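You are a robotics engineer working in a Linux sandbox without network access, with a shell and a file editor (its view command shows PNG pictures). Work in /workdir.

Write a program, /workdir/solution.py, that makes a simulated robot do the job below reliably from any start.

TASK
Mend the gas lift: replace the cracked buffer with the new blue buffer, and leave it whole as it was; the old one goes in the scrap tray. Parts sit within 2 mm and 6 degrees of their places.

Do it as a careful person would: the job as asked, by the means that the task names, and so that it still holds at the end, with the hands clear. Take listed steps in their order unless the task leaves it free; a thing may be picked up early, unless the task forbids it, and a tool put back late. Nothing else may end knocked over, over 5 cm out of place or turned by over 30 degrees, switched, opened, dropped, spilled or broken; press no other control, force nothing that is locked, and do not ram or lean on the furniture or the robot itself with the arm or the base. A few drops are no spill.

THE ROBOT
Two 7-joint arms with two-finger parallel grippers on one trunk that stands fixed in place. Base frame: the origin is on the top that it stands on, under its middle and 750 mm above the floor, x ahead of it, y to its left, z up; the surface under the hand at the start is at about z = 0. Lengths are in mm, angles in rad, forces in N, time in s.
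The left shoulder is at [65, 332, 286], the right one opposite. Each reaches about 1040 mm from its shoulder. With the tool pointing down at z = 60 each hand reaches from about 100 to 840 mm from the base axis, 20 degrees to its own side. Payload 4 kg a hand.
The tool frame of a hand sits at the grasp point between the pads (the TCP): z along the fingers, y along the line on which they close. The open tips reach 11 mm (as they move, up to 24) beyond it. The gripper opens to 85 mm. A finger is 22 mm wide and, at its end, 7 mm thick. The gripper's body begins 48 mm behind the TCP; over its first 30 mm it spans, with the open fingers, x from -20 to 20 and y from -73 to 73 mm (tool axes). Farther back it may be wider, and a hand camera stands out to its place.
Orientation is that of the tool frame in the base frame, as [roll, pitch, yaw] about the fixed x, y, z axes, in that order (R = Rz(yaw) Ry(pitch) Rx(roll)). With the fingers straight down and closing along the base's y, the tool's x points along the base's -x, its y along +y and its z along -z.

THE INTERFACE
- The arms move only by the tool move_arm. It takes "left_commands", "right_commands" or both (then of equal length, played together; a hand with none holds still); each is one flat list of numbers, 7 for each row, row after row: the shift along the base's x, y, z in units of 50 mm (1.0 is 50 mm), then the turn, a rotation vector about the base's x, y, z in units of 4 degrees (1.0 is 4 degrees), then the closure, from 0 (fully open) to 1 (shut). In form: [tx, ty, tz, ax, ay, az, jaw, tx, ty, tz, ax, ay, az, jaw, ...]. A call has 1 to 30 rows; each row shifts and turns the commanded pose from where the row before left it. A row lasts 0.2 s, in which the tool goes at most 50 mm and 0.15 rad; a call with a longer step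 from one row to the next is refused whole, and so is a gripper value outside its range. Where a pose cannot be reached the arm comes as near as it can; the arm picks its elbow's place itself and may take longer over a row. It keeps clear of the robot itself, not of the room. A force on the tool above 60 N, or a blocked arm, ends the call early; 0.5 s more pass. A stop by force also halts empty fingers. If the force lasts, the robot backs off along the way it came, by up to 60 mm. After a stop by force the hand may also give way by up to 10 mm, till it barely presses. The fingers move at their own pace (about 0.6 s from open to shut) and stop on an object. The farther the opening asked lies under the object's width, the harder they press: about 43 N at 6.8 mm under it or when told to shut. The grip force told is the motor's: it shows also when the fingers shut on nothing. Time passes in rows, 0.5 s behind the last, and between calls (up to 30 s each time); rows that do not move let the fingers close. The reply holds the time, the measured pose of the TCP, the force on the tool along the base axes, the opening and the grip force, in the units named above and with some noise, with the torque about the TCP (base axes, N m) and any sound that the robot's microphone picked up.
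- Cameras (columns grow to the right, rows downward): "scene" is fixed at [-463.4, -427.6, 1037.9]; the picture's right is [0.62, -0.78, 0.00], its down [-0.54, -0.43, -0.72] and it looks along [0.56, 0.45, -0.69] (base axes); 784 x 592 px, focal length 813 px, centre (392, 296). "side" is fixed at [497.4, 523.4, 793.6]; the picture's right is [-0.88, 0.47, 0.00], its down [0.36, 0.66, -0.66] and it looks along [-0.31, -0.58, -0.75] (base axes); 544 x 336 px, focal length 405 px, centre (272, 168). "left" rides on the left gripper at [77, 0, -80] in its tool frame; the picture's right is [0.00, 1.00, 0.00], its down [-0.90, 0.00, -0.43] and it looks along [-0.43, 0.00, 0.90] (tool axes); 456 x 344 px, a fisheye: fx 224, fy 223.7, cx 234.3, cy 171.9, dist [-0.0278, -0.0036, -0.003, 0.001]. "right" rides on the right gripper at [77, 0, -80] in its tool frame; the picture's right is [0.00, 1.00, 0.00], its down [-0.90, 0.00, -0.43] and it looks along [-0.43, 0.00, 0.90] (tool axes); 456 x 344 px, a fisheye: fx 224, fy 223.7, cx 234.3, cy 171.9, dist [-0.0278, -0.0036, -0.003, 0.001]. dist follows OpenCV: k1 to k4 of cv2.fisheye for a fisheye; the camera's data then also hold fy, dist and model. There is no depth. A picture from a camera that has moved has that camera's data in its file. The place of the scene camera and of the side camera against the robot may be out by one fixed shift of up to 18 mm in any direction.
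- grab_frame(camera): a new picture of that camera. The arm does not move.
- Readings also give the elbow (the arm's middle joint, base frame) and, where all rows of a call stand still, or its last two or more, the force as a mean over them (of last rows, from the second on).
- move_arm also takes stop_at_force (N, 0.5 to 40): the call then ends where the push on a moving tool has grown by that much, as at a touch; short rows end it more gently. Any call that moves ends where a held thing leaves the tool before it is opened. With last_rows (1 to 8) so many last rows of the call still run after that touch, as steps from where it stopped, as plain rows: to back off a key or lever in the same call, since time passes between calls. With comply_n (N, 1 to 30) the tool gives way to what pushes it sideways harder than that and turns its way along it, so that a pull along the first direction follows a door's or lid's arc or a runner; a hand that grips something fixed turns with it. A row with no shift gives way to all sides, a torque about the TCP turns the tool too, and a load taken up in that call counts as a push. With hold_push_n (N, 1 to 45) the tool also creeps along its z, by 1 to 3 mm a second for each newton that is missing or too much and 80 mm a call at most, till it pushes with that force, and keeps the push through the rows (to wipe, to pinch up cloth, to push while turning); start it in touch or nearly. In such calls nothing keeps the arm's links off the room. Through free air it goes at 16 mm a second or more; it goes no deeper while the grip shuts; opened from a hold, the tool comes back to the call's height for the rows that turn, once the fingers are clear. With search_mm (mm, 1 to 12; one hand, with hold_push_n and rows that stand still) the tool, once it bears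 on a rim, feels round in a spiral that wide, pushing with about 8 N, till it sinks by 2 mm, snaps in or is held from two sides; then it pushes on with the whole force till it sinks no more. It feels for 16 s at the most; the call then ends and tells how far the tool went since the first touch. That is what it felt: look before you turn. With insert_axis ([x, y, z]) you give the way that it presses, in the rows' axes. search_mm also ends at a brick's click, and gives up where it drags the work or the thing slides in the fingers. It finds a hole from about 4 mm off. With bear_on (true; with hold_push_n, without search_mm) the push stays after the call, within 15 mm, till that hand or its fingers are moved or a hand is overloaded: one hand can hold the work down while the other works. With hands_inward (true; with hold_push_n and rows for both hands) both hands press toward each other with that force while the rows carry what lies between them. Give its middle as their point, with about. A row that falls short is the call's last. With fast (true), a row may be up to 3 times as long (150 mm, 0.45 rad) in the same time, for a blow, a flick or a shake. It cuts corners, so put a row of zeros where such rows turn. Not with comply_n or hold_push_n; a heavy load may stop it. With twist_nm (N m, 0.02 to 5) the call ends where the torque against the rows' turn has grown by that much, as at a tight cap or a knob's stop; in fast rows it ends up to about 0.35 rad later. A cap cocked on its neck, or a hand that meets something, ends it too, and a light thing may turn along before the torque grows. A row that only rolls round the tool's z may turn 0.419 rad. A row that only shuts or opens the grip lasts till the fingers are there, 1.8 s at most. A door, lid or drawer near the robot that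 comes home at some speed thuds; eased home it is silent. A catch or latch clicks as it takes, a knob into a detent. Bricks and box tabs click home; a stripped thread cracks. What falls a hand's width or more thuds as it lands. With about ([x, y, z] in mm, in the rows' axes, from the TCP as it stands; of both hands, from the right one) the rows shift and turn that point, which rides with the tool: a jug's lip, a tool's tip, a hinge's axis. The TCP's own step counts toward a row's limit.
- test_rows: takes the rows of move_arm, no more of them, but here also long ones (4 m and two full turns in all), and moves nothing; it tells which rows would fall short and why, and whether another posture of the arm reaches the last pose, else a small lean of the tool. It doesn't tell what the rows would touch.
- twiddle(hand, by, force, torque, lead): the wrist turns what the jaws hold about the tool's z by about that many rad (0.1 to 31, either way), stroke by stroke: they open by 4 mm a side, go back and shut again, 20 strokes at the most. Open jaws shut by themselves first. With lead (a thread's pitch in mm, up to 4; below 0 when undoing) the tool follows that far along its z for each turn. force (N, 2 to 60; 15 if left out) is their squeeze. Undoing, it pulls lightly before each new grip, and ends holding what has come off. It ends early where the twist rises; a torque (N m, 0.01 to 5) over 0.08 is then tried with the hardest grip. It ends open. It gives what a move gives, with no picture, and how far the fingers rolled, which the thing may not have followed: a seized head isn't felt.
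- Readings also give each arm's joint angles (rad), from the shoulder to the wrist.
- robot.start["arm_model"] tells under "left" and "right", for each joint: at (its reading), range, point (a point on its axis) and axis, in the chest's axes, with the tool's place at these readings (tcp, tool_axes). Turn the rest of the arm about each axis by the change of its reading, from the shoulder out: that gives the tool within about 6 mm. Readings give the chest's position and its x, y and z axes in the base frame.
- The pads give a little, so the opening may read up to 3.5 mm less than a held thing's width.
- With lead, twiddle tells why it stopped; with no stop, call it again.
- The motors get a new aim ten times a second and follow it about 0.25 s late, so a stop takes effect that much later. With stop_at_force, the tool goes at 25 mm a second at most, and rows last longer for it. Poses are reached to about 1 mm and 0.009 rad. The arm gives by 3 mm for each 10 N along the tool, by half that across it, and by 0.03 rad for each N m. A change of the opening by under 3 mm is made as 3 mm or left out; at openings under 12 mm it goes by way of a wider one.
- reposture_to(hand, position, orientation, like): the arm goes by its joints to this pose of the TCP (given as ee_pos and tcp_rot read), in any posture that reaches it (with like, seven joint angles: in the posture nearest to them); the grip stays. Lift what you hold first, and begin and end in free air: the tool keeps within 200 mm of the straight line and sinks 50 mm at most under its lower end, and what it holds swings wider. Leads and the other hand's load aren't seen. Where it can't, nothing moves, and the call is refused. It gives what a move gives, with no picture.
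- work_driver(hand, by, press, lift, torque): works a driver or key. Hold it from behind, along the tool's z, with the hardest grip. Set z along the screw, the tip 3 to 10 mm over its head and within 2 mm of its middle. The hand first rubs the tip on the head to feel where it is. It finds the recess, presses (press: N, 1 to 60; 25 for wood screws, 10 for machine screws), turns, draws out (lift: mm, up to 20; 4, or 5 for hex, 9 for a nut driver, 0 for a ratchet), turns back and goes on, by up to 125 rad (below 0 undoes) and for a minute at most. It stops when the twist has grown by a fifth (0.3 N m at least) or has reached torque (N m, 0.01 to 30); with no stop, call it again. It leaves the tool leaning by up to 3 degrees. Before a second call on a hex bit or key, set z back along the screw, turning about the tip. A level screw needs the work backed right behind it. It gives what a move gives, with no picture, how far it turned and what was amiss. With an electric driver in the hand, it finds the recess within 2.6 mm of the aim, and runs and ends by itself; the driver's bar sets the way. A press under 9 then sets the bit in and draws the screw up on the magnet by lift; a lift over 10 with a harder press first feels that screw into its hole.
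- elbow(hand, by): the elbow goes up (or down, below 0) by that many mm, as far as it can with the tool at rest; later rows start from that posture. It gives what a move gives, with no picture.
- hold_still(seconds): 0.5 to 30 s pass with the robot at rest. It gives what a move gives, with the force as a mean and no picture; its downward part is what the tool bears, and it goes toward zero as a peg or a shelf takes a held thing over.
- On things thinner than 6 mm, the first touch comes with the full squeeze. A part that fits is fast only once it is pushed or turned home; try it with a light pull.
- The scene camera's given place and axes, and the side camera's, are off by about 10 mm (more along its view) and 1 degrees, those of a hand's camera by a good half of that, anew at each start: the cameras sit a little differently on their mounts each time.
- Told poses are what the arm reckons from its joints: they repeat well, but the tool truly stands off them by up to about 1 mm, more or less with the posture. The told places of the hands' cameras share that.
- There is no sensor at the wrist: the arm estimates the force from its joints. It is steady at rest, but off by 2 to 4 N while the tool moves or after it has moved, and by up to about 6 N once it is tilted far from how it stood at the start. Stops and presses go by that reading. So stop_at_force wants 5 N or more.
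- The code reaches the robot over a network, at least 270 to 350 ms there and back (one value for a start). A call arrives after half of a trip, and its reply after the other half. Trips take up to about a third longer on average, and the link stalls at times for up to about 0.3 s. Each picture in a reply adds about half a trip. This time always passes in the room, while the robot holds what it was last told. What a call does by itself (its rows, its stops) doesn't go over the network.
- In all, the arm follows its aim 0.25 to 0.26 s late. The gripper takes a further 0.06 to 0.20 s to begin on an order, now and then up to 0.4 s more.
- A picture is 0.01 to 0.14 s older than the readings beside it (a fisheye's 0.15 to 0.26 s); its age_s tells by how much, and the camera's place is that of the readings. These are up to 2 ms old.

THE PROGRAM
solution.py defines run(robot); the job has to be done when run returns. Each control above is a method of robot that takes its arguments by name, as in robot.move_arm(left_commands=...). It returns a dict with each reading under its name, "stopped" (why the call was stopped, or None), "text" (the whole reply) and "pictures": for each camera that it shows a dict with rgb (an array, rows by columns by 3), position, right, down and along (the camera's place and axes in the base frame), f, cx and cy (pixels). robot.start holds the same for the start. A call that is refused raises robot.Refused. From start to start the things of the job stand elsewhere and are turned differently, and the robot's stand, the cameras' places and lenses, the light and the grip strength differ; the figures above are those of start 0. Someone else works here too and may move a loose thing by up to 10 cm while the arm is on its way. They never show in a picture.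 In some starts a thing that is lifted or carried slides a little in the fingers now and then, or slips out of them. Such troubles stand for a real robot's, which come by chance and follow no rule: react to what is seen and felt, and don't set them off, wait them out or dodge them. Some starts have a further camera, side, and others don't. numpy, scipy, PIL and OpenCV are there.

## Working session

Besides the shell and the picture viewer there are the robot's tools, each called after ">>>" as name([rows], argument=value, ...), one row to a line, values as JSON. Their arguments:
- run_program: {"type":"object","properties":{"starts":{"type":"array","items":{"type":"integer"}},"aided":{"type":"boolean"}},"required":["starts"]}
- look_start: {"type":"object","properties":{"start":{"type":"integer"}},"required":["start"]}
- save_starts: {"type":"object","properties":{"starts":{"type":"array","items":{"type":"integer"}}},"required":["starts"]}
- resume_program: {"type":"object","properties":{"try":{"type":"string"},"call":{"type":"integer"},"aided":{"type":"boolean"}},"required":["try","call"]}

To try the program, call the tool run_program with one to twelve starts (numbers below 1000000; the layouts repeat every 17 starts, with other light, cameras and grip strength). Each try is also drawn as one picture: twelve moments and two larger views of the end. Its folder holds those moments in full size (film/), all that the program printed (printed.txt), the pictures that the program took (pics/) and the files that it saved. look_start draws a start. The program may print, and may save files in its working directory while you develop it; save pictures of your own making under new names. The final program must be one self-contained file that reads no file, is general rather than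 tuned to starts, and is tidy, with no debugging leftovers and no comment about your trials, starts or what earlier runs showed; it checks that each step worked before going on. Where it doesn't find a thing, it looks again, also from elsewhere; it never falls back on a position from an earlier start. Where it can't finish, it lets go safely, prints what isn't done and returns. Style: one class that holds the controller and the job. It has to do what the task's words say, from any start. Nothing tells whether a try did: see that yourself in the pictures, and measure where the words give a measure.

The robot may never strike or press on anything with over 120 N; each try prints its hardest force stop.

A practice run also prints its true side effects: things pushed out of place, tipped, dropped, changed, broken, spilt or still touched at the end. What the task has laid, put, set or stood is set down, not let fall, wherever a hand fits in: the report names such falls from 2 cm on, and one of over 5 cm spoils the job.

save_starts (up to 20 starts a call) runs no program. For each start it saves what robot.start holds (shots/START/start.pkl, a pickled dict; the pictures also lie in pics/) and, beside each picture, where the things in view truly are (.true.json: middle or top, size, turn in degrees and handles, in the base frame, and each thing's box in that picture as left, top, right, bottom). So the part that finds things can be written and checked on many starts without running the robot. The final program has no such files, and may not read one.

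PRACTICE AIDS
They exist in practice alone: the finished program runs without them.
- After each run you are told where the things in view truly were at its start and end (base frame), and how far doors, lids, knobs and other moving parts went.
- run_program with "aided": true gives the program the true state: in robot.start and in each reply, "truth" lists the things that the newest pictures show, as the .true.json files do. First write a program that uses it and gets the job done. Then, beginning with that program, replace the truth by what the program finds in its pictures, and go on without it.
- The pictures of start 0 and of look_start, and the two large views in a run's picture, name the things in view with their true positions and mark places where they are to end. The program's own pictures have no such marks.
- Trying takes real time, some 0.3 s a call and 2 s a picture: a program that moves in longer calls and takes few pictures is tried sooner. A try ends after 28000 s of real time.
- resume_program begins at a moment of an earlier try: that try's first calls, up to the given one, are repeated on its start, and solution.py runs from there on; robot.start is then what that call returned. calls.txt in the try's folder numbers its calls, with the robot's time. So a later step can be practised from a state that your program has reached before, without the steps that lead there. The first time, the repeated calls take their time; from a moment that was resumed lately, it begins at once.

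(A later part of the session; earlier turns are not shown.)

```bash
cd /workdir && sed -n 1,420p core.py
```

```text
"""Mend a gas lift: strip it, swap its cracked buffer for the blue one and build it up again.

One arm does the job. A pose is (x, y, z, yaw, lean): fingers down, turned about the vertical and
leaning about the line on which they close. Lengths are in mm, angles in rad, forces in N.
"""
import re
from types import SimpleNamespace

import cv2
import numpy as np
from scipy.optimize import least_squares
from scipy.spatial.transform import Rotation

UP = np.array([0., 0., 1.])
RISE = np.array([0., 0., 1., 0., 0.])

FULL_OPENING = 85.
FINGER = 24.                    # fingertips beyond the tool point
UPPER_ARM, FOREARM = 421., 314.
WRIST = 309.5                   # wrist behind the tool point
REACH = 258., 718.              # easy range of the distance from shoulder to wrist
BERTH = 170.                    # kept between the hand and its own shoulder, seen from above
GIVE = .55                      # by which the arm yields to a steady push, per newton
HAND = np.array([               # spheres round the hand, in the tool frame: x, y, z, radius
    [82, 0, -88, 36], [0, 45, -55, 32], [0, -45, -55, 32], [0, 0, -110, 50], [50, 25, -148, 36], [50, -25, -148, 36],
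    [0, 0, -170, 50], [0, 0, -240, 52], [0, 0, -310, 65]], float)
CAMERA = np.array([77., 0., -80.])
FINGER_ROW = 195                # the fingers show below this row of a hand camera's picture

ROD_TOP = 209.
PLATE_TOP = 14.
BOARD_TOP = 9.
PEG_SEAT, PEG_TOP = 18., 25.
TRAY_FLOOR, TRAY_RIM = 4., 30.
HOVER = 28.                     # gap under a part, or under the fingertips, when looking
CRUISE = 260., 355.             # range of heights for crossing the table
FLAT_LEAN = .15                 # upright fingers ride over a washer that lies flat; their corners pinch it
PATIENCE = 40                   # steps spent on one part before giving up; a mishap counts as four

# From the top down: colour, radius, bore radius, height, seat on the rod, tool point above the underside,
# greatest lean of the tool.
PARTS = {
    'cap': ('red', 10., 0., 14., 199., 26.5, .45),
    'top washer': ('steel', 13., 5., 2., 196., 20.5, .15),
    'tube': ('black', 25., 0., 127., 65., 127., .3),
    'upper washer': ('steel', 13., 5., 2., 188., 20.3, .15),
    'bearing': ('brass', 11., 5., 6., 182., 25.5, .15),
    'lower washer': ('steel', 13., 5., 2., 180., 19.5, .15),
    'cracked buffer': ('brown', 11., 4.5, 18., 162., 28., .45),
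    'new buffer': ('blue', 11., 4.5, 18., 162., 28., .45),
}

METALS = 'steel', 'brass'
TABLE_TOP = 117, 137, 120       # its red, green and blue in white light

# Ranges of hue, saturation and value.
COLOURS = {
    'yellow': ((35, 58), (.47, 1), (.3, 1)),
    'wood': ((28, 58), (.17, .47), (.45, 1)),
    'green': ((80, 170), (.08, .5), (.25, 1)),
    'red': ((-15, 19), (.33, 1), (.18, 1)),
    'blue': ((200, 240), (.42, 1), (.2, 1)),
    'brown': ((16, 36), (.3, .7), (.1, .6)),
    'brass': ((15, 60), (.15, 1), (.25, 1)),
    'steel': ((-60, 300), (0, .17), (.22, 1)),
    'black': ((-60, 300), (0, .5), (0, .33)),
}


def heading(angle):
    return np.stack([np.cos(angle), np.sin(angle)], -1)


def spin(angle):
    return np.array([[np.cos(angle), -np.sin(angle)], [np.sin(angle), np.cos(angle)]])


def at_height(xy, z):
    xy = np.asarray(xy, float)
    return np.concatenate([xy, np.broadcast_to(z, xy.shape[:-1])[..., None]], -1)


def grid(centre, span, step):
    steps = np.arange(-span, span + step / 2, step)
    return np.asarray(centre, float)[:2] + np.stack(np.meshgrid(steps, steps, indexing='ij'), -1)


def beyond(slab, xy):
    """How far points lie outside the outline of the stand's plate, the board or the tray."""
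    return (abs((xy - slab.pose[:2]) @ spin(slab.pose[2])) - slab.half).max(-1)


def distances(free):
    """For each cell of a 5 mm grid, the distance to the nearest one that isn't free."""
    return 5 * cv2.distanceTransform(np.pad(np.uint8(free), 1), cv2.DIST_L2, 5)[1:-1, 1:-1]


def tool_axes(pose):
    return Rotation.from_euler('ZY', pose[3:5]).as_matrix() * [-1, 1, -1]


def colour_cast(picture):
    """A camera's gains for red, green and blue, judged by the green table top."""
    rgb = np.float32(picture['rgb'])
    hue, saturation, value = cv2.split(cv2.cvtColor(rgb / 255, cv2.COLOR_RGB2HSV))
    gains = np.median(rgb[(hue > 70) & (hue < 190) & (saturation > .07) & (value > .25)], 0) / TABLE_TOP
    return np.float32(gains / gains.mean())


def as_view(picture, cast):
    return SimpleNamespace(
        rgb=np.float32(picture['rgb']) / cast, eye=np.array(picture['position'], float),
        axes=np.array([picture[axis] for axis in ('right', 'down', 'along')], float).T,
        focal=np.array([picture['f'], picture.get('fy', picture['f'])]),
        middle=np.array([picture['cx'], picture['cy']]),
        dist=picture['dist'] if picture.get('model') == 'fisheye' else None)


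def remounted(view, mount):
    """The view with its camera shifted and turned in its own axes."""
    return SimpleNamespace(**{**vars(view), 'eye': view.eye + view.axes @ mount[:3],
                              'axes': view.axes @ Rotation.from_rotvec(mount[3:6]).as_matrix()})


def project(view, points):
    local = (points - view.eye) @ view.axes
    radius = np.hypot(local[..., 0], local[..., 1]) + 1e-9
    angle = np.minimum(np.arctan2(radius, local[..., 2]), 1.4)
    spread = np.tan(angle) if view.dist is None else angle * np.polyval([*view.dist[::-1], 1], angle ** 2)
    return view.middle + view.focal * local[..., :2] * (spread / radius)[..., None]


def clear_line(eye, point, obstacles):
    """By how much a line of sight passes the nearest of some upright cylinders."""
    way, offsets = (eye - point)[:2], obstacles[:, :2] - point[:2]
    under_top = (obstacles[:, 3] - point[2]) / (eye[2] - point[2])
    along = np.minimum(offsets @ way / (way @ way + 1e-9), under_top).clip(0, 1)
    return (np.linalg.norm(along[:, None] * way - offsets, axis=1) - obstacles[:, 2]).min()


def sample(image, pixels, how=cv2.INTER_CUBIC):
    pixels = pixels.astype(np.float32)
    return cv2.remap(image, pixels[..., 0], pixels[..., 1], how)


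def coloured(view, colour):
    smooth = cv2.GaussianBlur(np.minimum(view.rgb / 255, 1), (0, 0), .7)
    hsv = cv2.cvtColor(smooth, cv2.COLOR_RGB2HSV)
    hsv[..., 0] = (hsv[..., 0] + 60) % 360 - 60
    low, high = np.array(COLOURS[colour]).T
    return ((hsv >= low) & (hsv <= high)).all(-1).astype(np.float32)


def tinted(view, weights):
    return cv2.GaussianBlur(view.rgb @ np.float32(weights), (0, 0), .6)


def colour_share(view, colour, pixels):
    return sample(coloured(view, colour), pixels, cv2.INTER_LINEAR).mean()


def shows_balls(view, face):
    """Whether the pixels round a face show the bearing's seven pale balls in their brass cage."""
    red, _, blue = sample(view.rgb, face).mean(0).T
    return abs(np.fft.rfft((red - blue) / (red + blue + 1))[7]) / len(red) > .02


def colour_map(views, colour, points):
    """For each point, the share of the views that see it in this colour."""
    votes = seen = 0
    for view in views:
        pixels = project(view, points)
        votes = votes + sample(coloured(view, colour), pixels, cv2.INTER_LINEAR)
        seen = seen + sample(np.float32(view.rgb.max(-1) > 45), pixels, cv2.INTER_LINEAR)
    return np.float32(votes / np.maximum(seen, 1))


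def find_square(views, thing):
    """Rough (x, y, turn) of a flat square of one colour anywhere on the table, and a score up to 1."""
    cells = grid((350, 0), 760, 4)
    shares = colour_map(views, thing.colour, at_height(cells, thing.top))
    best = -1, None
    for turn in np.radians(np.arange(0, 90, 5)):
        outside = abs(grid((0, 0), 180, 4) @ spin(turn)).max(-1) - thing.half.mean()
        inside, around = outside < -4, (outside > 6) & (outside < 26)
        kernel = np.float32(inside / inside.sum() - around / around.sum())
        scores = cv2.filter2D(shares, -1, kernel, borderType=cv2.BORDER_CONSTANT)
        if scores.max() > best[0]:
            best = scores.max(), np.r_[cells.reshape(-1, 2)[scores.argmax()], turn]
    return best[1], best[0]


def traced(view, points, outward):
    """Pixels of points on level rims, and the rims' outward normals in the picture."""
    pixels, ahead = project(view, np.array([points, points + .1 * np.cross(UP, outward)]))
    normals = (ahead - pixels)[..., ::-1] * [-1, 1]
    return pixels, normals / np.linalg.norm(normals, axis=-1, keepdims=True)


def silhouette(view, rim, outward, bottom, top):
    facing = ((view.eye[:2] - rim) * outward).sum(1) > .01
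    return traced(view, at_height(rim, np.where(facing, bottom, top)), at_height(outward, 0))


def slab_outline(view, pose, half, top):
    sides = np.repeat(heading(np.arange(4) * np.pi / 2), 24, 0)
    along = np.tile(np.linspace(-.92, .92, 24), 4)[:, None] * sides @ spin(np.pi / 2)
    turn = spin(pose[2]).T
    return silhouette(view, pose[:2] + (sides + along) * half @ turn, sides @ turn, 0, top)


def round_outline(view, xy, radius, bottom, top):
    outward = heading(np.linspace(0, 2 * np.pi, 60, endpoint=False))
    return silhouette(view, xy + radius * outward, outward, bottom, top)


def find_edges(field, pixels, normals, reach):
    """Where the field falls most steeply along each normal, whether clearly so, and whether in view."""
    steps = np.arange(-reach - 1, reach + 1.01, .25)
    profile = sample(field, pixels[:, None] + steps[:, None] * normals[:, None])
    fall = profile[:, :-8] - profile[:, 8:]
    strength = fall.max(1)
    near_peak = abs(np.arange(fall.shape[1]) - fall.argmax(1)[:, None]) <= 6
    weight = np.maximum(fall - .6 * strength[:, None], 0) * near_peak
    offset = weight @ steps[4:-4] / (weight.sum(1) + 1e-9)
    half = np.array(field.shape[::-1]) / 2
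    in_view = (abs(pixels - half) < half - 5).all(1) & (np.linalg.norm(pixels - half, axis=1) < .92 * half[0])
    clear = strength > max(12, .4 * np.percentile(strength, 80))
    return pixels + offset[:, None] * normals, clear & in_view, in_view


def fit_outlines(fields, outlines, guess, spread, reaches):
    """Parameters that lay outlines(parameters) on the fields' edges, and the share of points that fit."""
    guess, spread = np.array(guess, float), np.array(spread, float)
    step = np.zeros(len(guess))
    for reach in reaches:
        lines = outlines(guess + step * spread)
        found = [find_edges(field, *line, reach) for field, line in zip(fields, lines)]
        targets, clear, in_view = (np.concatenate(column) for column in zip(*found))
        normals = np.concatenate([line[1] for line in lines])

        def misses(trial):
            pixels = np.concatenate([line[0] for line in outlines(guess + trial * spread)])
            return np.r_[((pixels - targets) * normals).sum(1)[clear], .3 * trial]

        result = least_squares(misses, step, loss='cauchy', f_scale=max(.4, reach / 8), max_nfev=12)
        step = result.x
    fitting = (abs(result.fun[:clear.sum()]) < 1).sum()
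    return guess + step * spread, fitting / max(in_view.sum(), len(in_view) / 2)


def rim_scores(view, centres, rims):
    """How well edges in the picture follow level circles (radius, height, all round?) about each centre."""
    image = cv2.GaussianBlur(view.rgb, (0, 0), .5)
    middle = centres.mean(0)
    points, outward = [], []
    for radius, height, all_round in rims:
        ways = at_height(heading(np.linspace(0, 2 * np.pi, 48 if radius > 6 else 24, endpoint=False)), 0)
        ways = ways[all_round | (ways @ (view.eye - middle) > radius)]
        points.append(radius * ways + height * UP)
        outward.append(ways)
    points = np.concatenate(points)
    normals = traced(view, middle + points, np.concatenate(outward))[1]
    pixels = project(view, centres[:, None] + points)
    across, along = (np.linalg.norm(sample(image, pixels + way) - sample(image, pixels - way), axis=-1)
                     for way in (.7 * normals, .7 * normals[:, ::-1] * [-1, 1]))
    return ((across - along) / (across + along + 20)).mean(1)


def match_rims(view, xy, z, rims, span):
    """The best place within span of xy for a round thing whose underside is at z, and its score."""
    for reach, step in ((span, .75), (.8, .2)):
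        centres = at_height(grid(xy, reach, step).reshape(-1, 2), z)
        scores = rim_scores(view, centres, rims)
        xy = centres[scores.argmax(), :2]
    return xy, scores.max()


def find_circles(view, radius, z):
    """The dozen likeliest places in a view for a level circle at this height."""
    cells = grid(view.eye, 360, 1.5)
    plan = sample(view.rgb, project(view, at_height(cells, z)))
    slope = np.gradient(plan, axis=0) + 1j * np.gradient(plan, axis=1)
    edges = (slope ** 2).sum(-1) / ((abs(slope) ** 2).sum(-1) + 60)
    offsets = grid((0, 0), 30, 1.5) @ [1, 1j]
    ring = np.exp(-((abs(offsets) - radius) / 1.3) ** 2 + 2j * np.angle(offsets))
    scores = cv2.filter2D(edges.real, -1, ring.real) + cv2.filter2D(edges.imag, -1, ring.imag)
    return peaks(cells, scores, 0)


def find_blobs(view, part):
    """The dozen likeliest places in a view for a patch of a part's colour and size."""
    cells, size = grid(view.eye, 360, 2), np.sqrt(part.radius * part.height / 2)
    pixels = project(view, at_height(cells, 5 + size))
    plan = sample(coloured(view, part.colour), pixels, cv2.INTER_LINEAR) * (pixels[..., 1] < FINGER_ROW)
    return peaks(cells, cv2.GaussianBlur(plan, (0, 0), .25 * size) - cv2.GaussianBlur(plan, (0, 0), .9 * size), .2)


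def peaks(cells, scores, least):
    highest = (scores == cv2.dilate(scores, np.ones((13, 13)))) & (scores > least)
    return cells[highest][np.argsort(-scores[highest])[:12]]


def unit(vectors):
    return vectors / (np.linalg.norm(vectors, axis=-1, keepdims=True) + 1e-9)


def tipped(tip, toward):
    """The axis of a thing that is tipped from upright toward a heading."""
    return at_height(np.sin(tip)[..., None] * heading(toward), np.cos(tip))


def depth(part, axis):
    """How far the lowest point of a part lies under its middle."""
    return part.height / 2 * abs(axis[..., 2]) + part.radius * np.linalg.norm(axis[..., :2], axis=-1)


def shape_scores(view, mask, part, middles, axes, margin):
    """For each pose of a cylinder, by how much a mask is fuller just inside its outline than just outside."""
    around = np.r_[np.linspace(.1, 3.04, 9), np.linspace(3.24, 6.18, 9), [0] * 7, [np.pi] * 7][:, None]
    along = np.r_[[1] * 9, [-1] * 9, np.tile(np.linspace(-.8, .8, 7), 2)][:, None]
    middles, axes = middles[:, None], axes[:, None]
    rays = unit(middles - view.eye)
    side = unit(np.cross(rays, axes))
    ahead, across = np.cross(side, rays), np.cross(side, axes)
    flatness = (ahead * across).sum(-1, keepdims=True)
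    rims = part.radius * (np.cos(around) * side + np.sin(around) * np.sign(flatness) * across)
    outward = margin * unit(np.cos(around) * (abs(flatness) + .01) * side + np.sin(around) * ahead)
    points = middles + rims + part.height / 2 * along * axes
    inside, outside = (sample(mask, project(view, points + way * outward), cv2.INTER_LINEAR) for way in (-1.3, .7))
    return (inside - outside).mean(1)


def fit_shape(views, part, xy, ground, tips):
    """The score, middle and axis of a coloured part that rests on ground(xy) near xy, within a range of tips."""
    random = np.random.default_rng(0)
    masks = [cv2.GaussianBlur(coloured(view, part.colour), (0, 0), .8) for view in views]
    size = max(part.radius, part.height / 3)
    poses = np.r_[xy, np.mean(tips), 0] + random.uniform(-1, 1, (5000, 4)) * [size, size, .2, np.pi]
    for scale in np.geomspace(1, .06, 9):
        poses[:, 2] = poses[:, 2].clip(*tips)
        axes = tipped(poses[:, 2], poses[:, 3])
        lowest = poses[:, :2] - part.height / 2 * axes[:, :2] * (poses[:, 2:3] < 1.55)
        middles = at_height(poses[:, :2], ground(lowest) + depth(part, axes))
        margin = part.radius * max(.3 * scale, .1)
        scores = np.mean([shape_scores(*seen, part, middles, axes, margin) for seen in zip(views, masks)], 0)
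        best = np.argsort(-scores)[:60]
        poses = np.repeat(poses[best], 25, 0) + random.normal(0, scale, (1500, 4)) * [.2 * size, .2 * size, .3, .4]
    return scores[best[0]], middles[best[0]], axes[best[0]]


def openness(view, part, middle, axis):
    """Above 1 if the end that an axis points to is the open one. The cap's has a dark hole, the tube's a white bush."""
    side = unit(np.cross(axis, middle - view.eye))
    ways = heading(np.linspace(0, 2 * np.pi, 24)) @ [side, np.cross(axis, side)]
    radii = np.linspace(1, part.radius - 3.5, 10)[:, None, None]
    shades = sample(view.rgb.max(-1), project(view, middle + part.height / 2 * axis + radii * ways))
    if part.name == 'tube':
        return np.median(shades[-3:]) / (1.1 * max(TABLE_TOP))
    darkest, usual = np.percentile(shades, (8, 60))
    return (usual + 10) / (1.3 * (darkest + 10))


class GasLiftRepair:
    """Drives one arm and its camera through the repair. A step that can't be done raises RuntimeError."""

    def __init__(self, robot):
        self.robot = robot
        self.reading = robot.start
        self.heard = []

        self.hand = self.shoulder = self.other_shoulder = self.untwisted = self.work_yaw = None
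        self.aim = self.axes = None             # the commanded pose and its tool axes
        self.home = None                        # a pose over the stand
        self.opening = FULL_OPENING
        self.held = None
        self.hang = FINGER                      # how far under the tool point the held part ends
        self.grip = None                        # its middle and axis in the tool frame, and its width
        self.random = np.random.default_rng(0)

        self.tool_in_camera = None
        self.mount = np.zeros(6)
        self.casts = {name: colour_cast(robot.start['pictures'][name]) for name in ('left', 'right', 'scene')}
        self.jaw_middles = [0.]
        self.views = []
        self.table = None

        self.stand = self.slab('stand', 'yellow', (1, 0, -1), (70, 70), 12., PLATE_TOP)
        self.board = self.slab('peg board', 'wood', (1, -.7, -.3), (97.5, 97.5), BOARD_TOP, BOARD_TOP)
        self.tray = self.slab('scrap tray', 'red', (1, -1, 0), (55, 55), 20., TRAY_FLOOR)
        self.slabs = self.stand, self.board, self.tray
        self.rod = None
        self.pegs, self.pins = [], []           # pegs take washers; pins are only in the way
        self.parts = [self.part(name, *details) for name, details in PARTS.items()]
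        (self.cap, _, self.tube, self.greasy_washer, self.bearing, self.lower_washer,
         self.old_buffer, self.new_buffer) = self.parts
        self.pair = self.stacked(self.bearing, self.lower_washer)       # the washer gives the better grip
        self.parts[4:6] = [self.pair]

    @staticmethod
    def slab(name, colour, tint, half, top, floor):
        """A flat thing whose outline shows at the height top, and on whose floor parts can rest."""
        return SimpleNamespace(name=name, colour=colour, tint=tint, half=np.array(half, float), top=top, floor=floor,
                               pose=None)

    @staticmethod
    def part(name, colour, radius, bore, height, seat, hang, lean):
        underside, top = (2., 4.) if name == 'bearing' else (0., height)
        rims = [(radius, top, True)]
        if name != 'tube':
            rims.append((radius, underside, False))
        if bore:
            rims.append((bore, top, True))
        ways = heading(np.linspace(0, 2 * np.pi, 24, endpoint=False))
        face = at_height(np.linspace(.6 * radius * ways, .85 * radius * ways, 3), top)
        return SimpleNamespace(name=name, colour=colour, radius=radius, bore=bore, height=height, seat=seat,
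                               hang=hang, lean=lean, rims=rims, face=face, site=None, axis=UP, leads=[], stray=False,
                               trim=0., effort=0)

    @staticmethod
```

```bash
cd /workdir && sed -n 420,780p core.py
```

```text
    @staticmethod
    def stacked(rider, carrier):
        """Two parts that are handled as one, by the lower of them."""
        rims = [(carrier.radius, z, False) for z in (0, carrier.height)]
        rims += [(radius, z + carrier.height, all_round) for radius, z, all_round in rider.rims]
        return SimpleNamespace(**{**vars(carrier), 'name': f'{rider.name} on the {carrier.name}', 'rims': rims,
                                  'colour': rider.colour, 'face': rider.face + carrier.height * UP,
                                  'height': carrier.height + rider.height})

    @staticmethod
    def site(base, xy, z, top=0., pinned=False):
        """A place for a part's underside, on base or on the table, with a top to clear; a pin's, if pinned."""
        spot = np.array(xy, float) if base is None else (xy - base.pose[:2]) @ spin(base.pose[2])
        return SimpleNamespace(base=base, spot=spot, z=z, top=top, pinned=pinned)

    @staticmethod
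    def where(site):
        return site.spot if site.base is None else site.base.pose[:2] + spin(site.base.pose[2]) @ site.spot

    def seat(self, part):
        return self.site(self.stand, self.where(self.rod), part.seat, ROD_TOP, True)

    def is_seat(self, site):
        return site is not None and site.pinned and site.base is self.stand

    @staticmethod
    def is_flat(part, site):
        return part.height < 3 and site.z < PEG_SEAT

    @staticmethod
    def is_tipped(part):
        return part.axis[2] < 1

    # The arm

    def read(self, name):
        return self.reading[f'{self.hand}_{name}']

    def use_arm(self, hand):
        self.hand = hand
        start = self.robot.start
        self.axes = self.measured_axes()
        self.aim = np.r_[self.read('ee_pos'), np.arctan2(-self.axes[0, 1], self.axes[1, 1]), 0.]
        self.shoulder = self.shoulder_of(hand)
        self.other_shoulder = self.shoulder_of('left' if hand == 'right' else 'right')
        away = self.aim[:2] - self.shoulder[:2]
        twist = np.sign(start['arm_model'][hand]['axis'][6][2]) * self.read('joint angles')[6]
        turned = self.aim[3] - np.arctan2(away[1], away[0]) - twist
        self.untwisted = np.pi + 2 * np.pi * np.round((turned - np.pi) / (2 * np.pi))
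        view = as_view(start['pictures'][hand], self.casts[hand])
        self.tool_in_camera = (start[f'{hand}_ee_pos'] - view.eye) @ view.axes

    def shoulder_of(self, hand):
        start = self.robot.start
        point = np.array(start['arm_model'][hand]['point'])
        return start['chest position'] + np.r_[point[0, :2], point[1, 2]] @ np.array(start['chest axes'])

    def rows(self, poses):
        rows, before, axes = [], self.aim, self.axes
        for pose in poses:
            turn = Rotation.from_matrix(tool_axes(pose) @ axes.T).as_rotvec()
            rows.append([*(pose - before)[:3] / 50, *np.degrees(turn) / 4, 1 - self.opening / FULL_OPENING])
            before, axes = pose, tool_axes(pose)
        return rows

    def command(self, rows):
        return {f'{self.hand}_commands': [float(value) for row in rows for value in row]}

    def reachable(self, poses):
        lengths = [np.linalg.norm(self.wrist(pose)) for pose in (self.aim, *self.steps(poses, 35))]
        if min(lengths) < min(REACH[0] - 13, lengths[0] - 1):
            return False
        text = self.robot.test_rows(**self.command(self.rows(poses)))['text']
        if 'fall short' in text: self.dev('REFUSED', np.array(poses[-1]), len(poses), text[:420].replace('\n', ' / '))  #D
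        return 'fall short' not in text

    def steps(self, goals, stride, start=None):
        poses = [self.aim if start is None else start]
        for goal in goals:
            change = goal - poses[-1]
            count = int(np.ceil(max(np.linalg.norm(change[:3]) / stride, np.linalg.norm(change[3:]) / .11, 1e-6)))
            poses.extend(np.linspace(poses[-1], goal, count + 1)[1:])
        return poses[1:]

    def drive(self, rows, **options):
        self.reading = self.robot.move_arm(**self.command(rows), **options)
        self.dev_text()  #D
        for line in self.reading['text'].splitlines():
            if line.startswith('heard'):
                self.heard += re.findall('pop|snap|thud', line)

    def play(self, poses, **options):
        """Goes through the poses, one a row. Tells whether the arm stopped on the way."""
        for first in range(0, len(poses), 30):
            chunk = poses[first:first + 30]
            self.drive(self.rows(chunk), **options)
            stopped = self.reading['stopped'] or 'out of reach' in self.reading['text']
            if stopped:
                self.aim = min(chunk, key=self.distance_to).copy()
                self.follow_tool()
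                self.aim[2] = self.read('ee_pos')[2]
            else:
                self.aim, self.axes = chunk[-1].copy(), tool_axes(chunk[-1])
            self.check_grip()
            if stopped:
                return True
        return False

    def measured_axes(self):
        return Rotation.from_euler('xyz', self.read('tcp_rot')).as_matrix()

    def distance_to(self, pose):
        turn = np.linalg.norm(tool_axes(pose) - self.measured_axes())
        return np.linalg.norm(pose[:3] - self.read('ee_pos')) + 100 * turn

    def follow_tool(self):
        """Takes the measured pose as the commanded one where the two have parted."""
        place, measured = np.array(self.read('ee_pos')), self.measured_axes()
        self.aim[:3] = np.where(abs(place - self.aim[:3]) > .8, place, self.aim[:3])
        parted = Rotation.from_matrix(measured @ tool_axes(self.aim).T)
        self.axes = measured if parted.magnitude() > .015 else tool_axes(self.aim)
        if parted.magnitude() > .04:
            self.aim[3:] += parted.as_rotvec() @ np.c_[UP, measured[:, 1]]

    def check_grip(self):
        if self.held is not None and self.read('width') < self.opening + 2:
            part, self.held, self.hang = self.held, None, FINGER
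            part.stray = True
            raise RuntimeError(f'the {part.name} slipped out of the fingers')

    def move(self, *goals, stride=35.):
        """A move through free air that ends at rest. It is made up for once if it ends astray."""
        for way in (goals, goals[-1:]):
            if self.play(self.steps(way, stride) + [goals[-1]] * 3):
                raise RuntimeError(f"the arm stopped: {self.reading['stopped'] or 'out of reach'}")
            astray = np.linalg.norm(self.read('ee_pos') - self.aim[:3])
            self.follow_tool()
            if astray < 4:
                return
            self.dev('ASTRAY', self.aim - goals[-1])  #D
        raise RuntimeError('the arm did not get to where it was sent')

    def feel_down(self, lowest, expected):
        """Sinks till it touches, and tells whether it did. At an unexpected height a touch has to come twice."""
        last = np.inf
        while self.aim[2] > lowest + .6:
            heights = [self.aim[2]]
            while heights[-1] > lowest:
                close = any(z - 3 < heights[-1] < z + 7 for z in (*expected, last))
                heights.append(max(lowest, heights[-1] - (1. if close else 4.)))
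            poses = [self.aim + (z - self.aim[2]) * RISE for z in heights[1:]]
            if not self.play(poses + poses[-1:], stop_at_force=7):
                break
            self.dev('touch', self.aim[2] - np.array(expected))  #D
            if any(abs(self.aim[2] - z) < 1 for z in (*expected, last)):
                return True
            last = self.aim[2]
        return False

    def press(self, force, **options):
        """Pushes straight down with a steady force."""
        self.drive(self.rows([self.aim] * (2 if options else 10)), hold_push_n=force, **options)
        self.aim[:3] = self.read('ee_pos') - (0 if options else GIVE * force) * UP
        self.axes = self.measured_axes()
        self.check_grip()

    def set_jaws(self, *openings):
        self.drive([[0] * 6 + [1 - opening / FULL_OPENING] for opening in openings])
        self.opening = openings[-1]
        if self.reading['stopped']:
            self.follow_tool()

    def route(self, start, goal, hang):
        """Up, across (round the shoulder) and down, as high as things on the way need and the arm allows."""
        distance, leaning = np.linalg.norm((goal - start)[:2]), max(abs(start[4]), abs(goal[4])) > .5
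        if distance < 25 and abs(goal - start)[3:].max() < .2:
            return [goal]
        line, things = np.linspace(start, goal, 7), self.obstacles()
        away = line[:, :2] - self.shoulder[:2]
        radii = np.linalg.norm(away, axis=1, keepdims=True)
        line[1:-1, :2] += (unit(away) * np.maximum(min(radii.max(), BERTH) - radii, 0))[1:-1]
        near = np.linalg.norm(line[:, None, :2] - things[:, :2], axis=-1).min(0) < things[:, 2] + 135
        height = max(start[2], goal[2], CRUISE[0] * (distance > 200 or leaning), *(things[near, 3] + hang + 20))
        for pose in line:
            pose[2] = min(height, CRUISE[1])
            while pose[2] > min(start[2], goal[2]) + 5 and not leaning and (
                    self.overreach(pose) > max(self.overreach(pose - 5 * RISE), 4)):
                pose[2] -= 5
        return [*line, goal]

    def can_travel(self, goal):
        return self.reachable(self.route(self.aim, goal, self.hang))

    def travel(self, goal, gently=False):
        if not self.can_travel(goal):
            raise RuntimeError('a place is out of reach')
        way = self.route(self.aim, goal, self.hang)
        if gently and way[:-1]:
            self.move(*way[:-1])
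            way = way[-1:]
        self.move(*way, stride=12 if gently else 35)

    # Choosing how to stand

    def wrist(self, pose):
        return pose[:3] - WRIST * tool_axes(pose)[:, 2] - self.shoulder

    def overreach(self, pose):
        """By about how far a pose lies outside the easy range of the elbow and of the wrist's bend."""
        wrist = self.wrist(pose)
        length = np.linalg.norm(wrist)
        cosine = (length ** 2 + FOREARM ** 2 - UPPER_ARM ** 2) / (2 * length * FOREARM)
        forearm_rise = np.arcsin(wrist[2] / length) - np.arccos(np.clip(cosine, -1, 1))
        bend = forearm_rise + pose[4] * np.cos(pose[3] - np.arctan2(wrist[1], wrist[0]))
        return max(REACH[0] - length, length - REACH[1], 200 * (bend - .38), 0)

    def obstacles(self, but=None):
        """Upright cylinders (x, y, radius, top) that the hand has to keep clear of."""
        things = [[*self.stand.pose[:2], 17 if self.tube.site and not self.tube.site.pinned else 27, ROD_TOP + 4],
                  [*self.stand.pose[:2], 23, 50]]
        things += [[*self.where(peg), 7, PEG_TOP] for peg in self.pegs + self.pins]
        for part in self.loose_parts():
            ends = (-.4, 0, .4) if self.is_tipped(part) else (0,)
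            things += [[*self.where(part.site) + end * part.height * part.axis[:2], part.radius,
                        part.site.z + 2 * depth(part, part.axis) + 2] for end in ends if part is not but]
        return np.array(things)

    def loose_parts(self):
        return [part for part in self.parts if part.site and not self.is_seat(part.site)]

    def strain(self, pose, rise=0.):
        """A cost for working from a pose up to rise above it: zero if it is in easy reach."""
        wrist = self.wrist(pose)
        twist = pose[3] - np.arctan2(wrist[1], wrist[0]) - self.untwisted
        cost = .4 * max(self.overreach(pose), self.overreach(pose + rise * RISE)) + 20 * max(abs(twist) - 2.45, 0)
        cost += .15 * max(BERTH - np.linalg.norm((pose[:3] - self.shoulder)[:2]), 0)
        return cost + .15 * max(205 - np.linalg.norm((wrist + self.shoulder - self.other_shoulder)[:2]), 0)

    def crowding(self, pose, opening, obstacles, floor=0.):
        """A cost for how near the hand comes to things that rise above a floor: zero if it has room."""
        fingers = [[x, side * (opening / 2 + y), z, radius] for x in (-6, 6) for side in (-1, 1)
                   for y, z, radius in ((0, 18, 7), (4, 18, 7), (8, 0, 10))]
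        spheres = np.r_[HAND, fingers]
        centres = pose[:3] + spheres[:, :3] @ tool_axes(pose).T
        xy, z, radii = centres[:, :2], centres[:, 2], spheres[:, 3]
        beside = np.c_[np.linalg.norm(xy[:, None] - obstacles[:, :2], axis=-1) - obstacles[:, 2],
                       beyond(self.stand, xy), beyond(self.board, xy), abs(beyond(self.tray, xy) + 1) - 1]
        tops = np.r_[obstacles[:, 3], PLATE_TOP, BOARD_TOP, TRAY_RIM]
        above = z[:, None] - tops
        gaps = np.hypot(np.maximum(beside, 0), np.maximum(above, 0)) + np.minimum(np.maximum(beside, above), 0)
        gaps = np.r_[gaps[:, tops > floor].min(1, initial=99) - radii, (z - floor - radii)[:len(HAND)]]
        if self.table:
            gaps = np.r_[gaps, (self.headroom(xy) + .5 * z - radii)[z - radii < CRUISE[0]]]
        return .5 * max(6 - gaps.min(), 0)

    def grasp_pose(self, part, yaw, lean):
        """The pose that grips a part where it is. The fingers' low corner is as low whatever the lean."""
        site, slope = part.site, abs(np.sin(lean)) + 1e-9
        if self.is_tipped(part):
            waist = max(depth(part, part.axis), 10)
            inside = min(11, (waist - 2 - 4 * np.cos(lean)) / slope)
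            behind = min(13, (waist - 2 - inside * slope) / np.cos(lean))
            offset = tool_axes([0, 0, 0, yaw, lean]) @ [np.sign(lean) * (inside - 11), 0, FINGER - behind]
            return np.r_[at_height(self.where(site), site.z + waist) - offset, yaw, lean]
        hang, reach, inside = part.hang + part.trim, 18, min(11, .3 * max(part.height, 6) / slope)
        if self.is_flat(part, site):
            hang, reach, inside = FINGER - .4, FINGER, 1
        ahead = np.sign(lean) * (reach * slope - 11 + inside)
        height = site.z + hang - FINGER * (1 - np.cos(lean)) + 11 * slope
        return np.r_[self.where(site) + ahead * heading(yaw), height, yaw, lean]

    def middle(self, part):
        return at_height(self.where(part.site), part.site.z + depth(part, part.axis))

    def grip_at(self, part, pose):
        middle, axis = [self.middle(part) - pose[:3], part.axis] @ tool_axes(pose)
        return SimpleNamespace(middle=middle, axis=axis, width=part.height if abs(axis[1]) > .7 else 2 * part.radius)

    def put_pose(self, part, grip, site, yaw, lean):
        """The pose that rests a held part on a site."""
        axes = tool_axes([0, 0, 0, yaw, lean])
        middle = at_height(self.where(site), site.z + depth(part, axes @ grip.axis))
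        return np.r_[middle - axes @ grip.middle, yaw, lean]

    def lift_at(self, part, site):
        """How far the hand hovers above its grasp at a site."""
        return 16. if self.is_flat(part, site) else max(site.top - site.z, min(part.height, 10)) + HOVER

    @staticmethod
    def opening_for(width):
        return width + max(11, .4 * width)

    def easiest(self, part, site, width, poses, liked_yaw):
        """(cost, pose) of the two easiest of some poses for handling a part at a site."""
        obstacles = self.obstacles(part)
        obstacles = obstacles[np.linalg.norm(obstacles[:, :2] - self.where(site), axis=1) > 6 + 15 * (site.z > 50)]
        costs = [self.strain(pose, self.lift_at(part, site)) + .5 * abs(pose[3] - liked_yaw)
                 + self.crowding(pose, self.opening_for(width), obstacles, min(site.z, PLATE_TOP)) for pose in poses]
        return [(costs[index], poses[index]) for index in np.argsort(costs)[:2]]

    def yaws(self, step):
        return self.work_yaw + np.radians(np.arange(-300, 301, step))

    def holds(self, part):
        """The ways to hold a part, as (yaws to choose from, lean, further lean that turns it on the way)."""
        if self.held:
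            return [([], self.aim[4], 0)]
        yaws = self.yaws(6 if part.stray else 12)
        if not self.is_tipped(part):
            least, most = FLAT_LEAN * self.is_flat(part, part.site), .6 if part.stray else part.lean
            return [(yaws, lean, 0) for lean in np.arange(-8, 9) * .075 if least - .01 < abs(lean) < most + .01]
        choices, turn = [yaws], np.arccos(part.axis[2]).clip(1.2, 1.9) if part is self.tube else 1.25
        if part.axis[2] > -1:
            toward = np.arctan2(part.axis[1], part.axis[0])
            toward += np.round((self.work_yaw - toward) / np.pi) * np.pi
            choices = [toward + np.pi * (quarters / 2 + np.array([-2, 0]))
                       for quarters in ((0, 2) if part is self.tube else (0, 1, 2, 3))]
        leans = np.arange(-4, 3) * .15
        return [(yaws, *way) for yaws in choices for lean in leans
                for way in ((lean, 0), (lean, turn), (lean + turn, -turn))]

    def plan(self, part, targets):
        """The target, and the poses at both ends, of the easiest way to bring a part to one of the targets.

        A part that has fallen over is turned toward upright on the way, if there is room for that. One that has
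        strayed may be graspable from some sides only, so each try comes from another side.
        """
        plans, sides = [], self.random.uniform(-1.5, 1.5, 2)
        pick_yaw, put_yaw = self.work_yaw + sides * [part.stray, self.is_tipped(part)]
        for yaws, lean, turn in self.holds(part):
            starts, grip = [(0, None)] * 2, self.grip
            if not self.held:
                poses = [self.grasp_pose(part, yaw, lean) for yaw in yaws]
                grip = self.grip_at(part, poses[0])
                starts = self.easiest(part, part.site, grip.width, poses, pick_yaw)
            rise = (tool_axes([0, 0, 0, 0, lean + turn]) @ grip.axis)[2]
            quarters = round(np.arccos(np.clip(abs(rise) if part.bore else rise, -1, 1)) / (np.pi / 2))
            cost = 12 * quarters + 4 * (abs(lean) + abs(lean + turn))
            if turn and quarters >= round(np.arccos(part.axis[2]) / (np.pi / 2)) or starts[0][0] > 40:
                continue
            for target in targets:
                poses = [self.put_pose(part, grip, target, yaw, lean + turn) for yaw in self.yaws(12)]
                ends = self.easiest(part, target, grip.width, poses, put_yaw)
                plans += [(cost + first + second, target, start, end)
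                          for (first, start), (second, end) in zip(starts, ends)]
        for cost, target, start, end in sorted(plans, key=lambda plan: plan[0])[:40]:
            way = [self.aim]
            if not self.held:
                above = start + self.lift_at(part, part.site) * RISE
                way = [*self.route(self.aim, above, FINGER), start, above]
            hover = end + self.lift_at(part, target) * RISE
            if self.reachable([*way, *self.route(way[-1], hover, end[2] - target.z), end]):
                self.dev('plan', part.name, cost, start, end)  #D
                return target, start, end
        raise RuntimeError(f'there is no way to carry the {part.name}')

    # Seeing

    def look(self):
        view = as_view(self.robot.grab_frame(camera=self.hand)['pictures'][self.hand], self.casts[self.hand])
        self.dev_picture()  #D
```

```bash
cd /workdir && sed -n 780,1110p core.py
```

```text
        self.dev_picture()  #D
        view.tool = view.eye + view.axes @ self.tool_in_camera
        return remounted(view, self.mount)

    def survey(self):
        """Finds the stand, the board and the tray roughly, from higher up if the first pictures don't do."""
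        views = [as_view(self.robot.start['pictures'][name], cast) for name, cast in self.casts.items()]
        for _ in range(2):
            scores = {}
            for thing in self.slabs:
                thing.pose, scores[thing.name] = find_square(views, thing)
            self.dev('survey', scores)  #D
            if min(scores.values()) > .45:
                return
            views = []
            for hand in ('left', 'right'):
                self.use_arm(hand)
                self.move(np.r_[self.shoulder[0] + 330, .6 * self.shoulder[1], 480, self.aim[3], 0])
                views.append(self.look())
        raise RuntimeError(f'the {min(scores, key=scores.get)} was not found')

    def choose_arm(self):
        """Takes the arm with the most reach to spare, and puts the other one aside."""
        places = ((self.stand, 190, 0), (self.stand, 360, 0), (self.board, 40, 0), (self.tray, 35, 90))

        def spare(hand):
            lengths = [(np.linalg.norm(np.r_[thing.pose[:2], z + WRIST] - self.shoulder_of(hand)), allowance)
                       for thing, z, allowance in places]
            return min(min(length - REACH[0], REACH[1] - length) + allowance for length, allowance in lengths)

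        idle, working = sorted(('left', 'right'), key=spare)
        self.dev('arm', working, spare(working), spare(idle))  #D
        pegs = self.board.pose[:2] + grid((0, 0), 60, 60).reshape(-1, 2)
        ends = np.r_[pegs, [self.stand.pose[:2], self.tray.pose[:2]]]
        self.use_arm(idle)
        self.fold_arm(np.linspace(self.shoulder_of(working)[:2], ends, 12).reshape(-1, 2))
        self.use_arm(working)

        def strain(yaw):
            poses = [np.r_[xy, 40, yaw, 0] for xy in pegs]
            return (3 * self.strain(np.r_[self.stand.pose[:2], 200, yaw, 0]) + .05 * abs(yaw - self.aim[3]) + np.mean(
                [self.strain(pose) + self.crowding(pose, 36, self.obstacles(), BOARD_TOP) for pose in poses]))

        self.work_yaw = min(self.aim[3] + np.arange(-3.2, 3.3, .1), key=strain)

    def fold_arm(self, busy):
        """Draws the hand in to its shoulder, and swings it no farther than it takes to leave busy places free."""
        away = self.aim[:2] - self.shoulder[:2]
        bearing = np.arctan2(away[1], away[0])

        def folded(swing):
            return np.r_[self.shoulder[:2] + 165 * heading(bearing + swing), 440, self.aim[3] + swing, 0]

        def cost(swing):
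            return max(250 - np.linalg.norm(busy - folded(swing)[:2], axis=1).min(), 0) / 30 + abs(swing)

        for swing in sorted(np.sign(self.shoulder[1]) * np.arange(0, 2.5, .1), key=cost):
            way = [folded(part) for part in np.linspace(0, swing, 6)]
            if self.reachable(way):
                self.dev('fold', swing, cost(swing), way[-1])  #D
                self.move(*way)
                return

    def calibrate(self, shift):
        """Finds how the camera truly sits on the hand, by looking at the stand and the board from all sides."""
        away = self.stand.pose[:2] - self.shoulder[:2]
        inward = np.sign(np.arctan2(away[1], away[0]) + self.untwisted - self.work_yaw)
        self.mount, views = np.zeros(6), []
        for turn, ahead, z in ((0, 30, 340), (1, 40, 290), (2, 0, 265), (2, 65, 250), (1, 0, 265), (0, 65, 250),
                               (0, 0, 265)):
            yaw = self.work_yaw + inward * turn
            goal = np.r_[self.stand.pose[:2] + (ahead + shift) * heading(yaw), z, yaw, 0]
            if self.can_travel(goal):
                self.travel(goal)
                views.append(self.look())
                if len(views) == 1:
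                    self.stand.pose = find_square(views, self.stand)[0]
        if len(views) < 4:
            raise RuntimeError('the stand is out of reach')
        self.home = self.aim.copy()
        self.stand.pose, self.board.pose = (find_square(views, thing)[0] for thing in (self.stand, self.board))

        def outlines(values):
            lines = []
            for view in (remounted(view, values[:6]) for view in views):
                lines += [slab_outline(view, values[6:9], self.stand.half, self.stand.top),
                          slab_outline(view, values[9:12], values[12:14], self.board.top),
                          round_outline(view, values[6:8] + values[14:], cap.radius, cap.seat, cap.seat + 13.5)]
            return lines

        cap = self.cap
        fields = [tinted(view, tint) for view in views for tint in (self.stand.tint, self.board.tint, (1, -1, 0))]
        guess = np.r_[np.zeros(6), self.stand.pose, self.board.pose, self.board.half, 0, 0]
        spread = [6] * 3 + [.012] * 3 + [10, 10, .1] * 2 + [3, 3, 1, 1]
        values, share = fit_outlines(fields, outlines, guess, spread, (20, 14, 10, 6, 3, 2))
        self.dev('calibration', len(views), share, values[:3], 1000 * values[3:6], values[6:])  #D
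        if share < .5:
            raise RuntimeError('the stand and the board could not be measured')
        self.mount, self.stand.pose, self.board.pose, self.board.half = np.split(values[:14], [6, 9, 12])
        self.views = [remounted(view, self.mount) for view in views]
        self.track(self.stand, self.views[-1])
        rod = fit_outlines(fields[-1:], lambda xy: [round_outline(self.views[-1], xy, cap.radius, cap.seat,
                                                                  cap.seat + 13.5)], values[6:8], [3, 3], (4, 2))[0]
        self.rod = self.site(self.stand, rod, ROD_TOP)
        self.dev('rod offset', self.rod.spot)  #D
        for part in self.parts[:-1]:
            part.site = self.seat(part)

    def track(self, thing, view):
        """Updates the pose of the stand, the board or the tray from a view. Tells whether it was seen."""
        if thing is self.tray:
            pose, score = find_square([view], thing)
            self.dev('track tray', pose, score)  #D
            if score > .55:
                thing.pose = pose
            return score > .55
        field, guess = tinted(view, thing.tint), thing.pose
        for _ in range(2):
            pose, share = fit_outlines([field], lambda pose: [slab_outline(view, pose, thing.half, thing.top)],
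                                       guess, [10, 10, .1], (10, 5, 2))
            self.dev('track', thing.name, pose - thing.pose, share)  #D
            if share > .4:
                thing.pose = pose
                return True
            guess = find_square([view], thing)[0]
            guess[2] += np.round((thing.pose[2] - guess[2]) / (np.pi / 2)) * np.pi / 2
        return False

    def overlook(self, xy, z, yaw=None):
        """A view down on a place, from a pose within easy reach near it, with the camera facing along a yaw."""
        yaws = self.work_yaw + (np.array([0, -.6, .6]) if yaw is None else np.arange(-3, 3.1, .6))
        obstacles, facing = self.obstacles(), heading(self.work_yaw if yaw is None else yaw)
        choices = [np.r_[cell, z, turned, 0] for cell in grid(xy, 120, 20).reshape(-1, 2) for turned in yaws]

        def cost(pose):
            off_centre = np.linalg.norm(pose[:2] - 15 * heading(pose[3]) - xy)
            sight = clear_line(pose[:3] + tool_axes(pose) @ CAMERA, at_height(xy, 10), obstacles[obstacles[:, 3] > 100])
            return (self.strain(pose) + self.crowding(pose, self.opening, obstacles) + off_centre / 40
                    + np.linalg.norm(heading(pose[3]) - facing) + .1 * max(15 - sight, 0) * (z < ROD_TOP))

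        for pose in sorted(choices, key=cost)[:40:4]:
            if self.reachable(self.route(self.aim, pose, self.hang) + self.route(pose, self.home, self.hang)):
                self.travel(pose)
                return self.look()
        raise RuntimeError('a place to look at is out of reach')

    def map_board(self):
        """Finds the pegs and the new buffer."""
        view = self.overlook(self.board.pose[:2], 130)
        self.views.append(view)
        if not self.track(self.board, view):
            raise RuntimeError('the peg board was not found')
        rims = [(7, 0, False), (7, PEG_SEAT - BOARD_TOP, True), (3, PEG_TOP - BOARD_TOP - 1, True)]
        cells = self.board.pose[:2] + grid((0, 0), 84, 1.5).reshape(-1, 2) @ spin(self.board.pose[2]).T
        scores = rim_scores(view, at_height(cells, BOARD_TOP), rims)
        field = tinted(view, (1, -2, 0))
        for _ in range(8):
            xy, score = cells[scores.argmax()], scores.max()
            scores[np.linalg.norm(cells - xy, axis=1) < 20] = -1
            if score < .12 or colour_map([view], 'blue', at_height(grid(xy, 4, 2), PEG_SEAT)).mean() > .3:
                continue
            fitted, share = fit_outlines([field], lambda xy: [round_outline(view, xy, 7, BOARD_TOP, PEG_SEAT + 1)],
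                                         xy, [3, 3], (5, 3, 2))
            self.dev('peg', self.site(self.board, fitted, 0).spot, score, share)  #D
            kind, xy = (self.pegs, fitted) if share > .5 else (self.pins, xy)
            kind.append(self.site(self.board, xy, PEG_SEAT, PEG_TOP, True))
        self.map_table()
        for site in self.guesses(self.new_buffer, view)[:1]:
            self.new_buffer.site = self.sight(self.new_buffer, site, view)

    def map_table(self):
        """Notes where the first views showed the bare table top, and how far it is from there to tall things."""
        cells = grid(self.stand.pose, 480, 5)
        green = np.max([colour_map([view], 'green', at_height(cells, 0)) for view in self.views], 0) > .5
        bare = cv2.morphologyEx(np.uint8(green), cv2.MORPH_CLOSE, np.ones((2, 2), np.uint8)) > 0
        low = bare | np.any([beyond(slab, cells) < max(25, 2.5 * slab.top - 5) for slab in self.slabs], 0)
        self.table = SimpleNamespace(cells=cells, bare=bare, headroom=distances(low) - distances(~low))

    def headroom(self, points):
        pixels = (np.reshape(points, (1, -1, 2)) - self.table.cells[0, 0])[..., ::-1] / 5
        return sample(self.table.headroom, pixels, cv2.INTER_LINEAR)[0]

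    def in_the_open(self, xy):
        """Whether nothing tall stands at a point or between it and the stand."""
        return self.headroom(np.linspace(self.stand.pose[:2], xy, 30)).min() > 15

    def ground(self, xy):
        """The site on whatever lies under a point: the stand's plate, the board, the tray or the table."""
        for slab in self.slabs:
            if beyond(slab, xy) < 0:
                return self.site(slab, xy, slab.floor, TRAY_RIM * (slab is self.tray))
        return self.site(None, xy, 0.)

    def floors(self, points):
        return np.max([slab.floor * (beyond(slab, points) < 0) for slab in self.slabs], 0)

    def match(self, part, site, view):
        """The best place for a part at about a site, how well its rims match there, and the pixels of its face."""
        span = .75 if self.is_seat(site) else 3 if site.pinned else max(7.5, .6 * part.radius)
        xy, score = match_rims(view, self.where(site), site.z, part.rims, span)
        return xy, score, project(view, part.face + at_height(xy, site.z))

    def sight(self, part, site, view):
        """The site of a part that shows at or near this one, or None."""
        xy, score, face = self.match(part, site, view)
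        self.dev('sight', part.name, 'seat' if self.is_seat(site) else site.z, xy - self.where(site), score, colour_share(view, part.colour, face))  #D
        if part is self.tube:
            seen = score > .3 and openness(view, part, at_height(xy, site.z + part.height / 2), UP) < 1
        else:
            rim, share = (.15, .3) if part.colour != 'steel' else (.2, .7 if site.pinned else .55)
            seen = score > rim and colour_share(view, part.colour, face) > share
        if part.colour == 'brass':
            seen = seen and shows_balls(view, face)
        if part is self.greasy_washer and self.is_seat(site):
            self.dev('lower', self.match(self.lower_washer, self.seat(self.lower_washer), view)[1])  #D
            seen = seen and score > self.match(self.lower_washer, self.seat(self.lower_washer), view)[1]
        if not seen:
            self.dev('not seen')  #D
            return None
        return site if self.is_seat(site) else self.site(site.base, xy, site.z, site.top, site.pinned)

    def guesses(self, part, view):
        """The sites in a view where a part may be, the likeliest first."""
        metal, obstacles = part.colour in METALS, self.obstacles()
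        places = find_circles(view, part.radius, 5 + part.rims[0][1]) if metal else find_blobs(view, part)
        sites = []
        for site in map(self.ground, places):
            xy = self.where(site)
            clear = clear_line(view.eye, at_height(xy, site.z + min(part.height, 30)), obstacles)
            stands_out = part.colour != self.tray.colour or beyond(self.tray, xy) > 15
            if clear > 4 and stands_out and self.in_the_open(xy):
                sites.append(site)
        if not metal:
            return sites[:3]
        sites += self.free_pegs(part) if part.colour == 'steel' else []
        matches = [self.match(part, site, view) for site in sites]
        scores = np.array([score / (1 + (colour_share(view, part.colour, face) < .5)) for _, score, face in matches])
        self.dev('guesses', part.name, scores)  #D
        return [sites[index] for index in np.argsort(-scores)[:3] if scores[index] > .2]

    def examine(self, part, site):
        """Looks closely for a part at about a site. Notes where it is and how it lies, if it is there."""
        xy, z = self.where(site), max(site.top, site.z + part.height) + FINGER + HOVER
        upright_only = part.colour in METALS or site.z >= PEG_SEAT
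        if upright_only or part is self.tube:
            view = self.overlook(xy, z)
            if site.pinned:
                self.track(site.base, view)
            part.site, part.axis = self.sight(part, site, view), UP
            if upright_only or part.site:
                return
        views = [self.overlook(xy + way * heading(self.work_yaw + np.pi / 2), max(z, 100)) for way in (-55, 55)]
        tips = [(0, 0), (np.pi / 2, np.pi / 2)] + [(1.15, 1.5)] * (part is self.tube)
        fits = [fit_shape(views, part, xy, self.floors, tip) for tip in tips]
        score, middle, axis = fits[np.argmax([fit[0] - doubt for fit, doubt in zip(fits, (0, .025, .125))])]
        self.dev('shape', part.name, np.array([fit[0] for fit in fits]), middle, axis)  #D
        if score < .35:
            return
        if not part.bore:
            axis = axis * self.closed_way(part, middle, axis, views)
        site = self.ground(middle[:2])
        part.site, part.axis = self.site(site.base, middle[:2], middle[2] - depth(part, axis), site.top), axis

    def closed_way(self, part, middle, axis, views):
        """1 if an axis points to the closed end of the cap or the tube, else -1."""
        if axis[2] == 1:
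            first, other = np.mean([openness(view, part, middle, axis) for view in views]), 1
        else:
            first, other = (openness(self.overlook((middle + (part.height / 2 + 40) * end)[:2], middle[2] + 75,
                                                   np.arctan2(-end[1], -end[0])), part, middle, end)
                            for end in (axis, -axis))
        self.dev('openness', first, float(other))  #D
        return 1 if first < other else -1

    def search(self, part):
        """Yields the sites where a lost part may be: first where it is likely, then from views all over the table."""
        yield from part.leads
        part.stray = True
        if part is self.pair:
            return
        if part is self.tube:
            yield self.site(self.stand, self.where(self.rod), ROD_TOP + 2 - part.height, ROD_TOP)
        places, tried = [slab.pose[:2] for slab in self.slabs], []
        for way in min(150 + 7 * part.effort, 320) * heading(np.arange(6) * np.pi / 3 + part.effort):
            places += [xy for xy in places[0] + np.outer([1, .7, .4], way) if self.in_the_open(xy)][:1]
        for xy in places:
            try:
                view = self.overlook(xy, CRUISE[0] + 20)
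            except RuntimeError:
                continue
            for slab in self.slabs:
                self.track(slab, view)
            for site in self.guesses(part, view):
                if all(np.linalg.norm(self.where(site) - place) > 10 for place in tried):
                    tried.append(self.where(site))
                    yield site

    def find(self, part):
        """Looks for a lost part. If it is nowhere to be seen, whatever may be hiding it is seen to next."""
        self.opening = FULL_OPENING
        for site in self.search(part):
            self.examine(part, site)
            if part.site:
                fallen = self.is_tipped(part) or self.is_flat(part, part.site)
                part.stray = (part.stray or fallen) and not part.site.pinned
                self.tube.stray |= part.stray and self.stands_at(self.tube, part.site, 70)
                return
        if part is self.pair:
            self.parts[4:5] = self.bearing, self.lower_washer
            self.lower_washer.leads = part.leads
            return
        for other in self.loose_parts():
            other.stray |= other is self.tube or self.covers(other, part)
        if part is self.greasy_washer and self.is_seat(self.pair.site):
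            self.pair.site, self.pair.leads = None, [self.pair.site]
        raise RuntimeError(f'the {part.name} was not found')

    def stands_at(self, part, site, distance):
        """Whether a part stands loose within a distance of a site."""
        loose = part.site is not None and not part.site.pinned
        return loose and np.linalg.norm(self.where(part.site) - self.where(site)) < distance

    def covers(self, other, part):
        """Whether another part stands where a lost one is expected."""
        return part.site is None and any(self.stands_at(other, lead, other.radius) for lead in part.leads[:1])

    # Places for parts

    def room(self, xy, but=None):
        """The distance from a point to the nearest thing."""
        things = self.obstacles(but)
```

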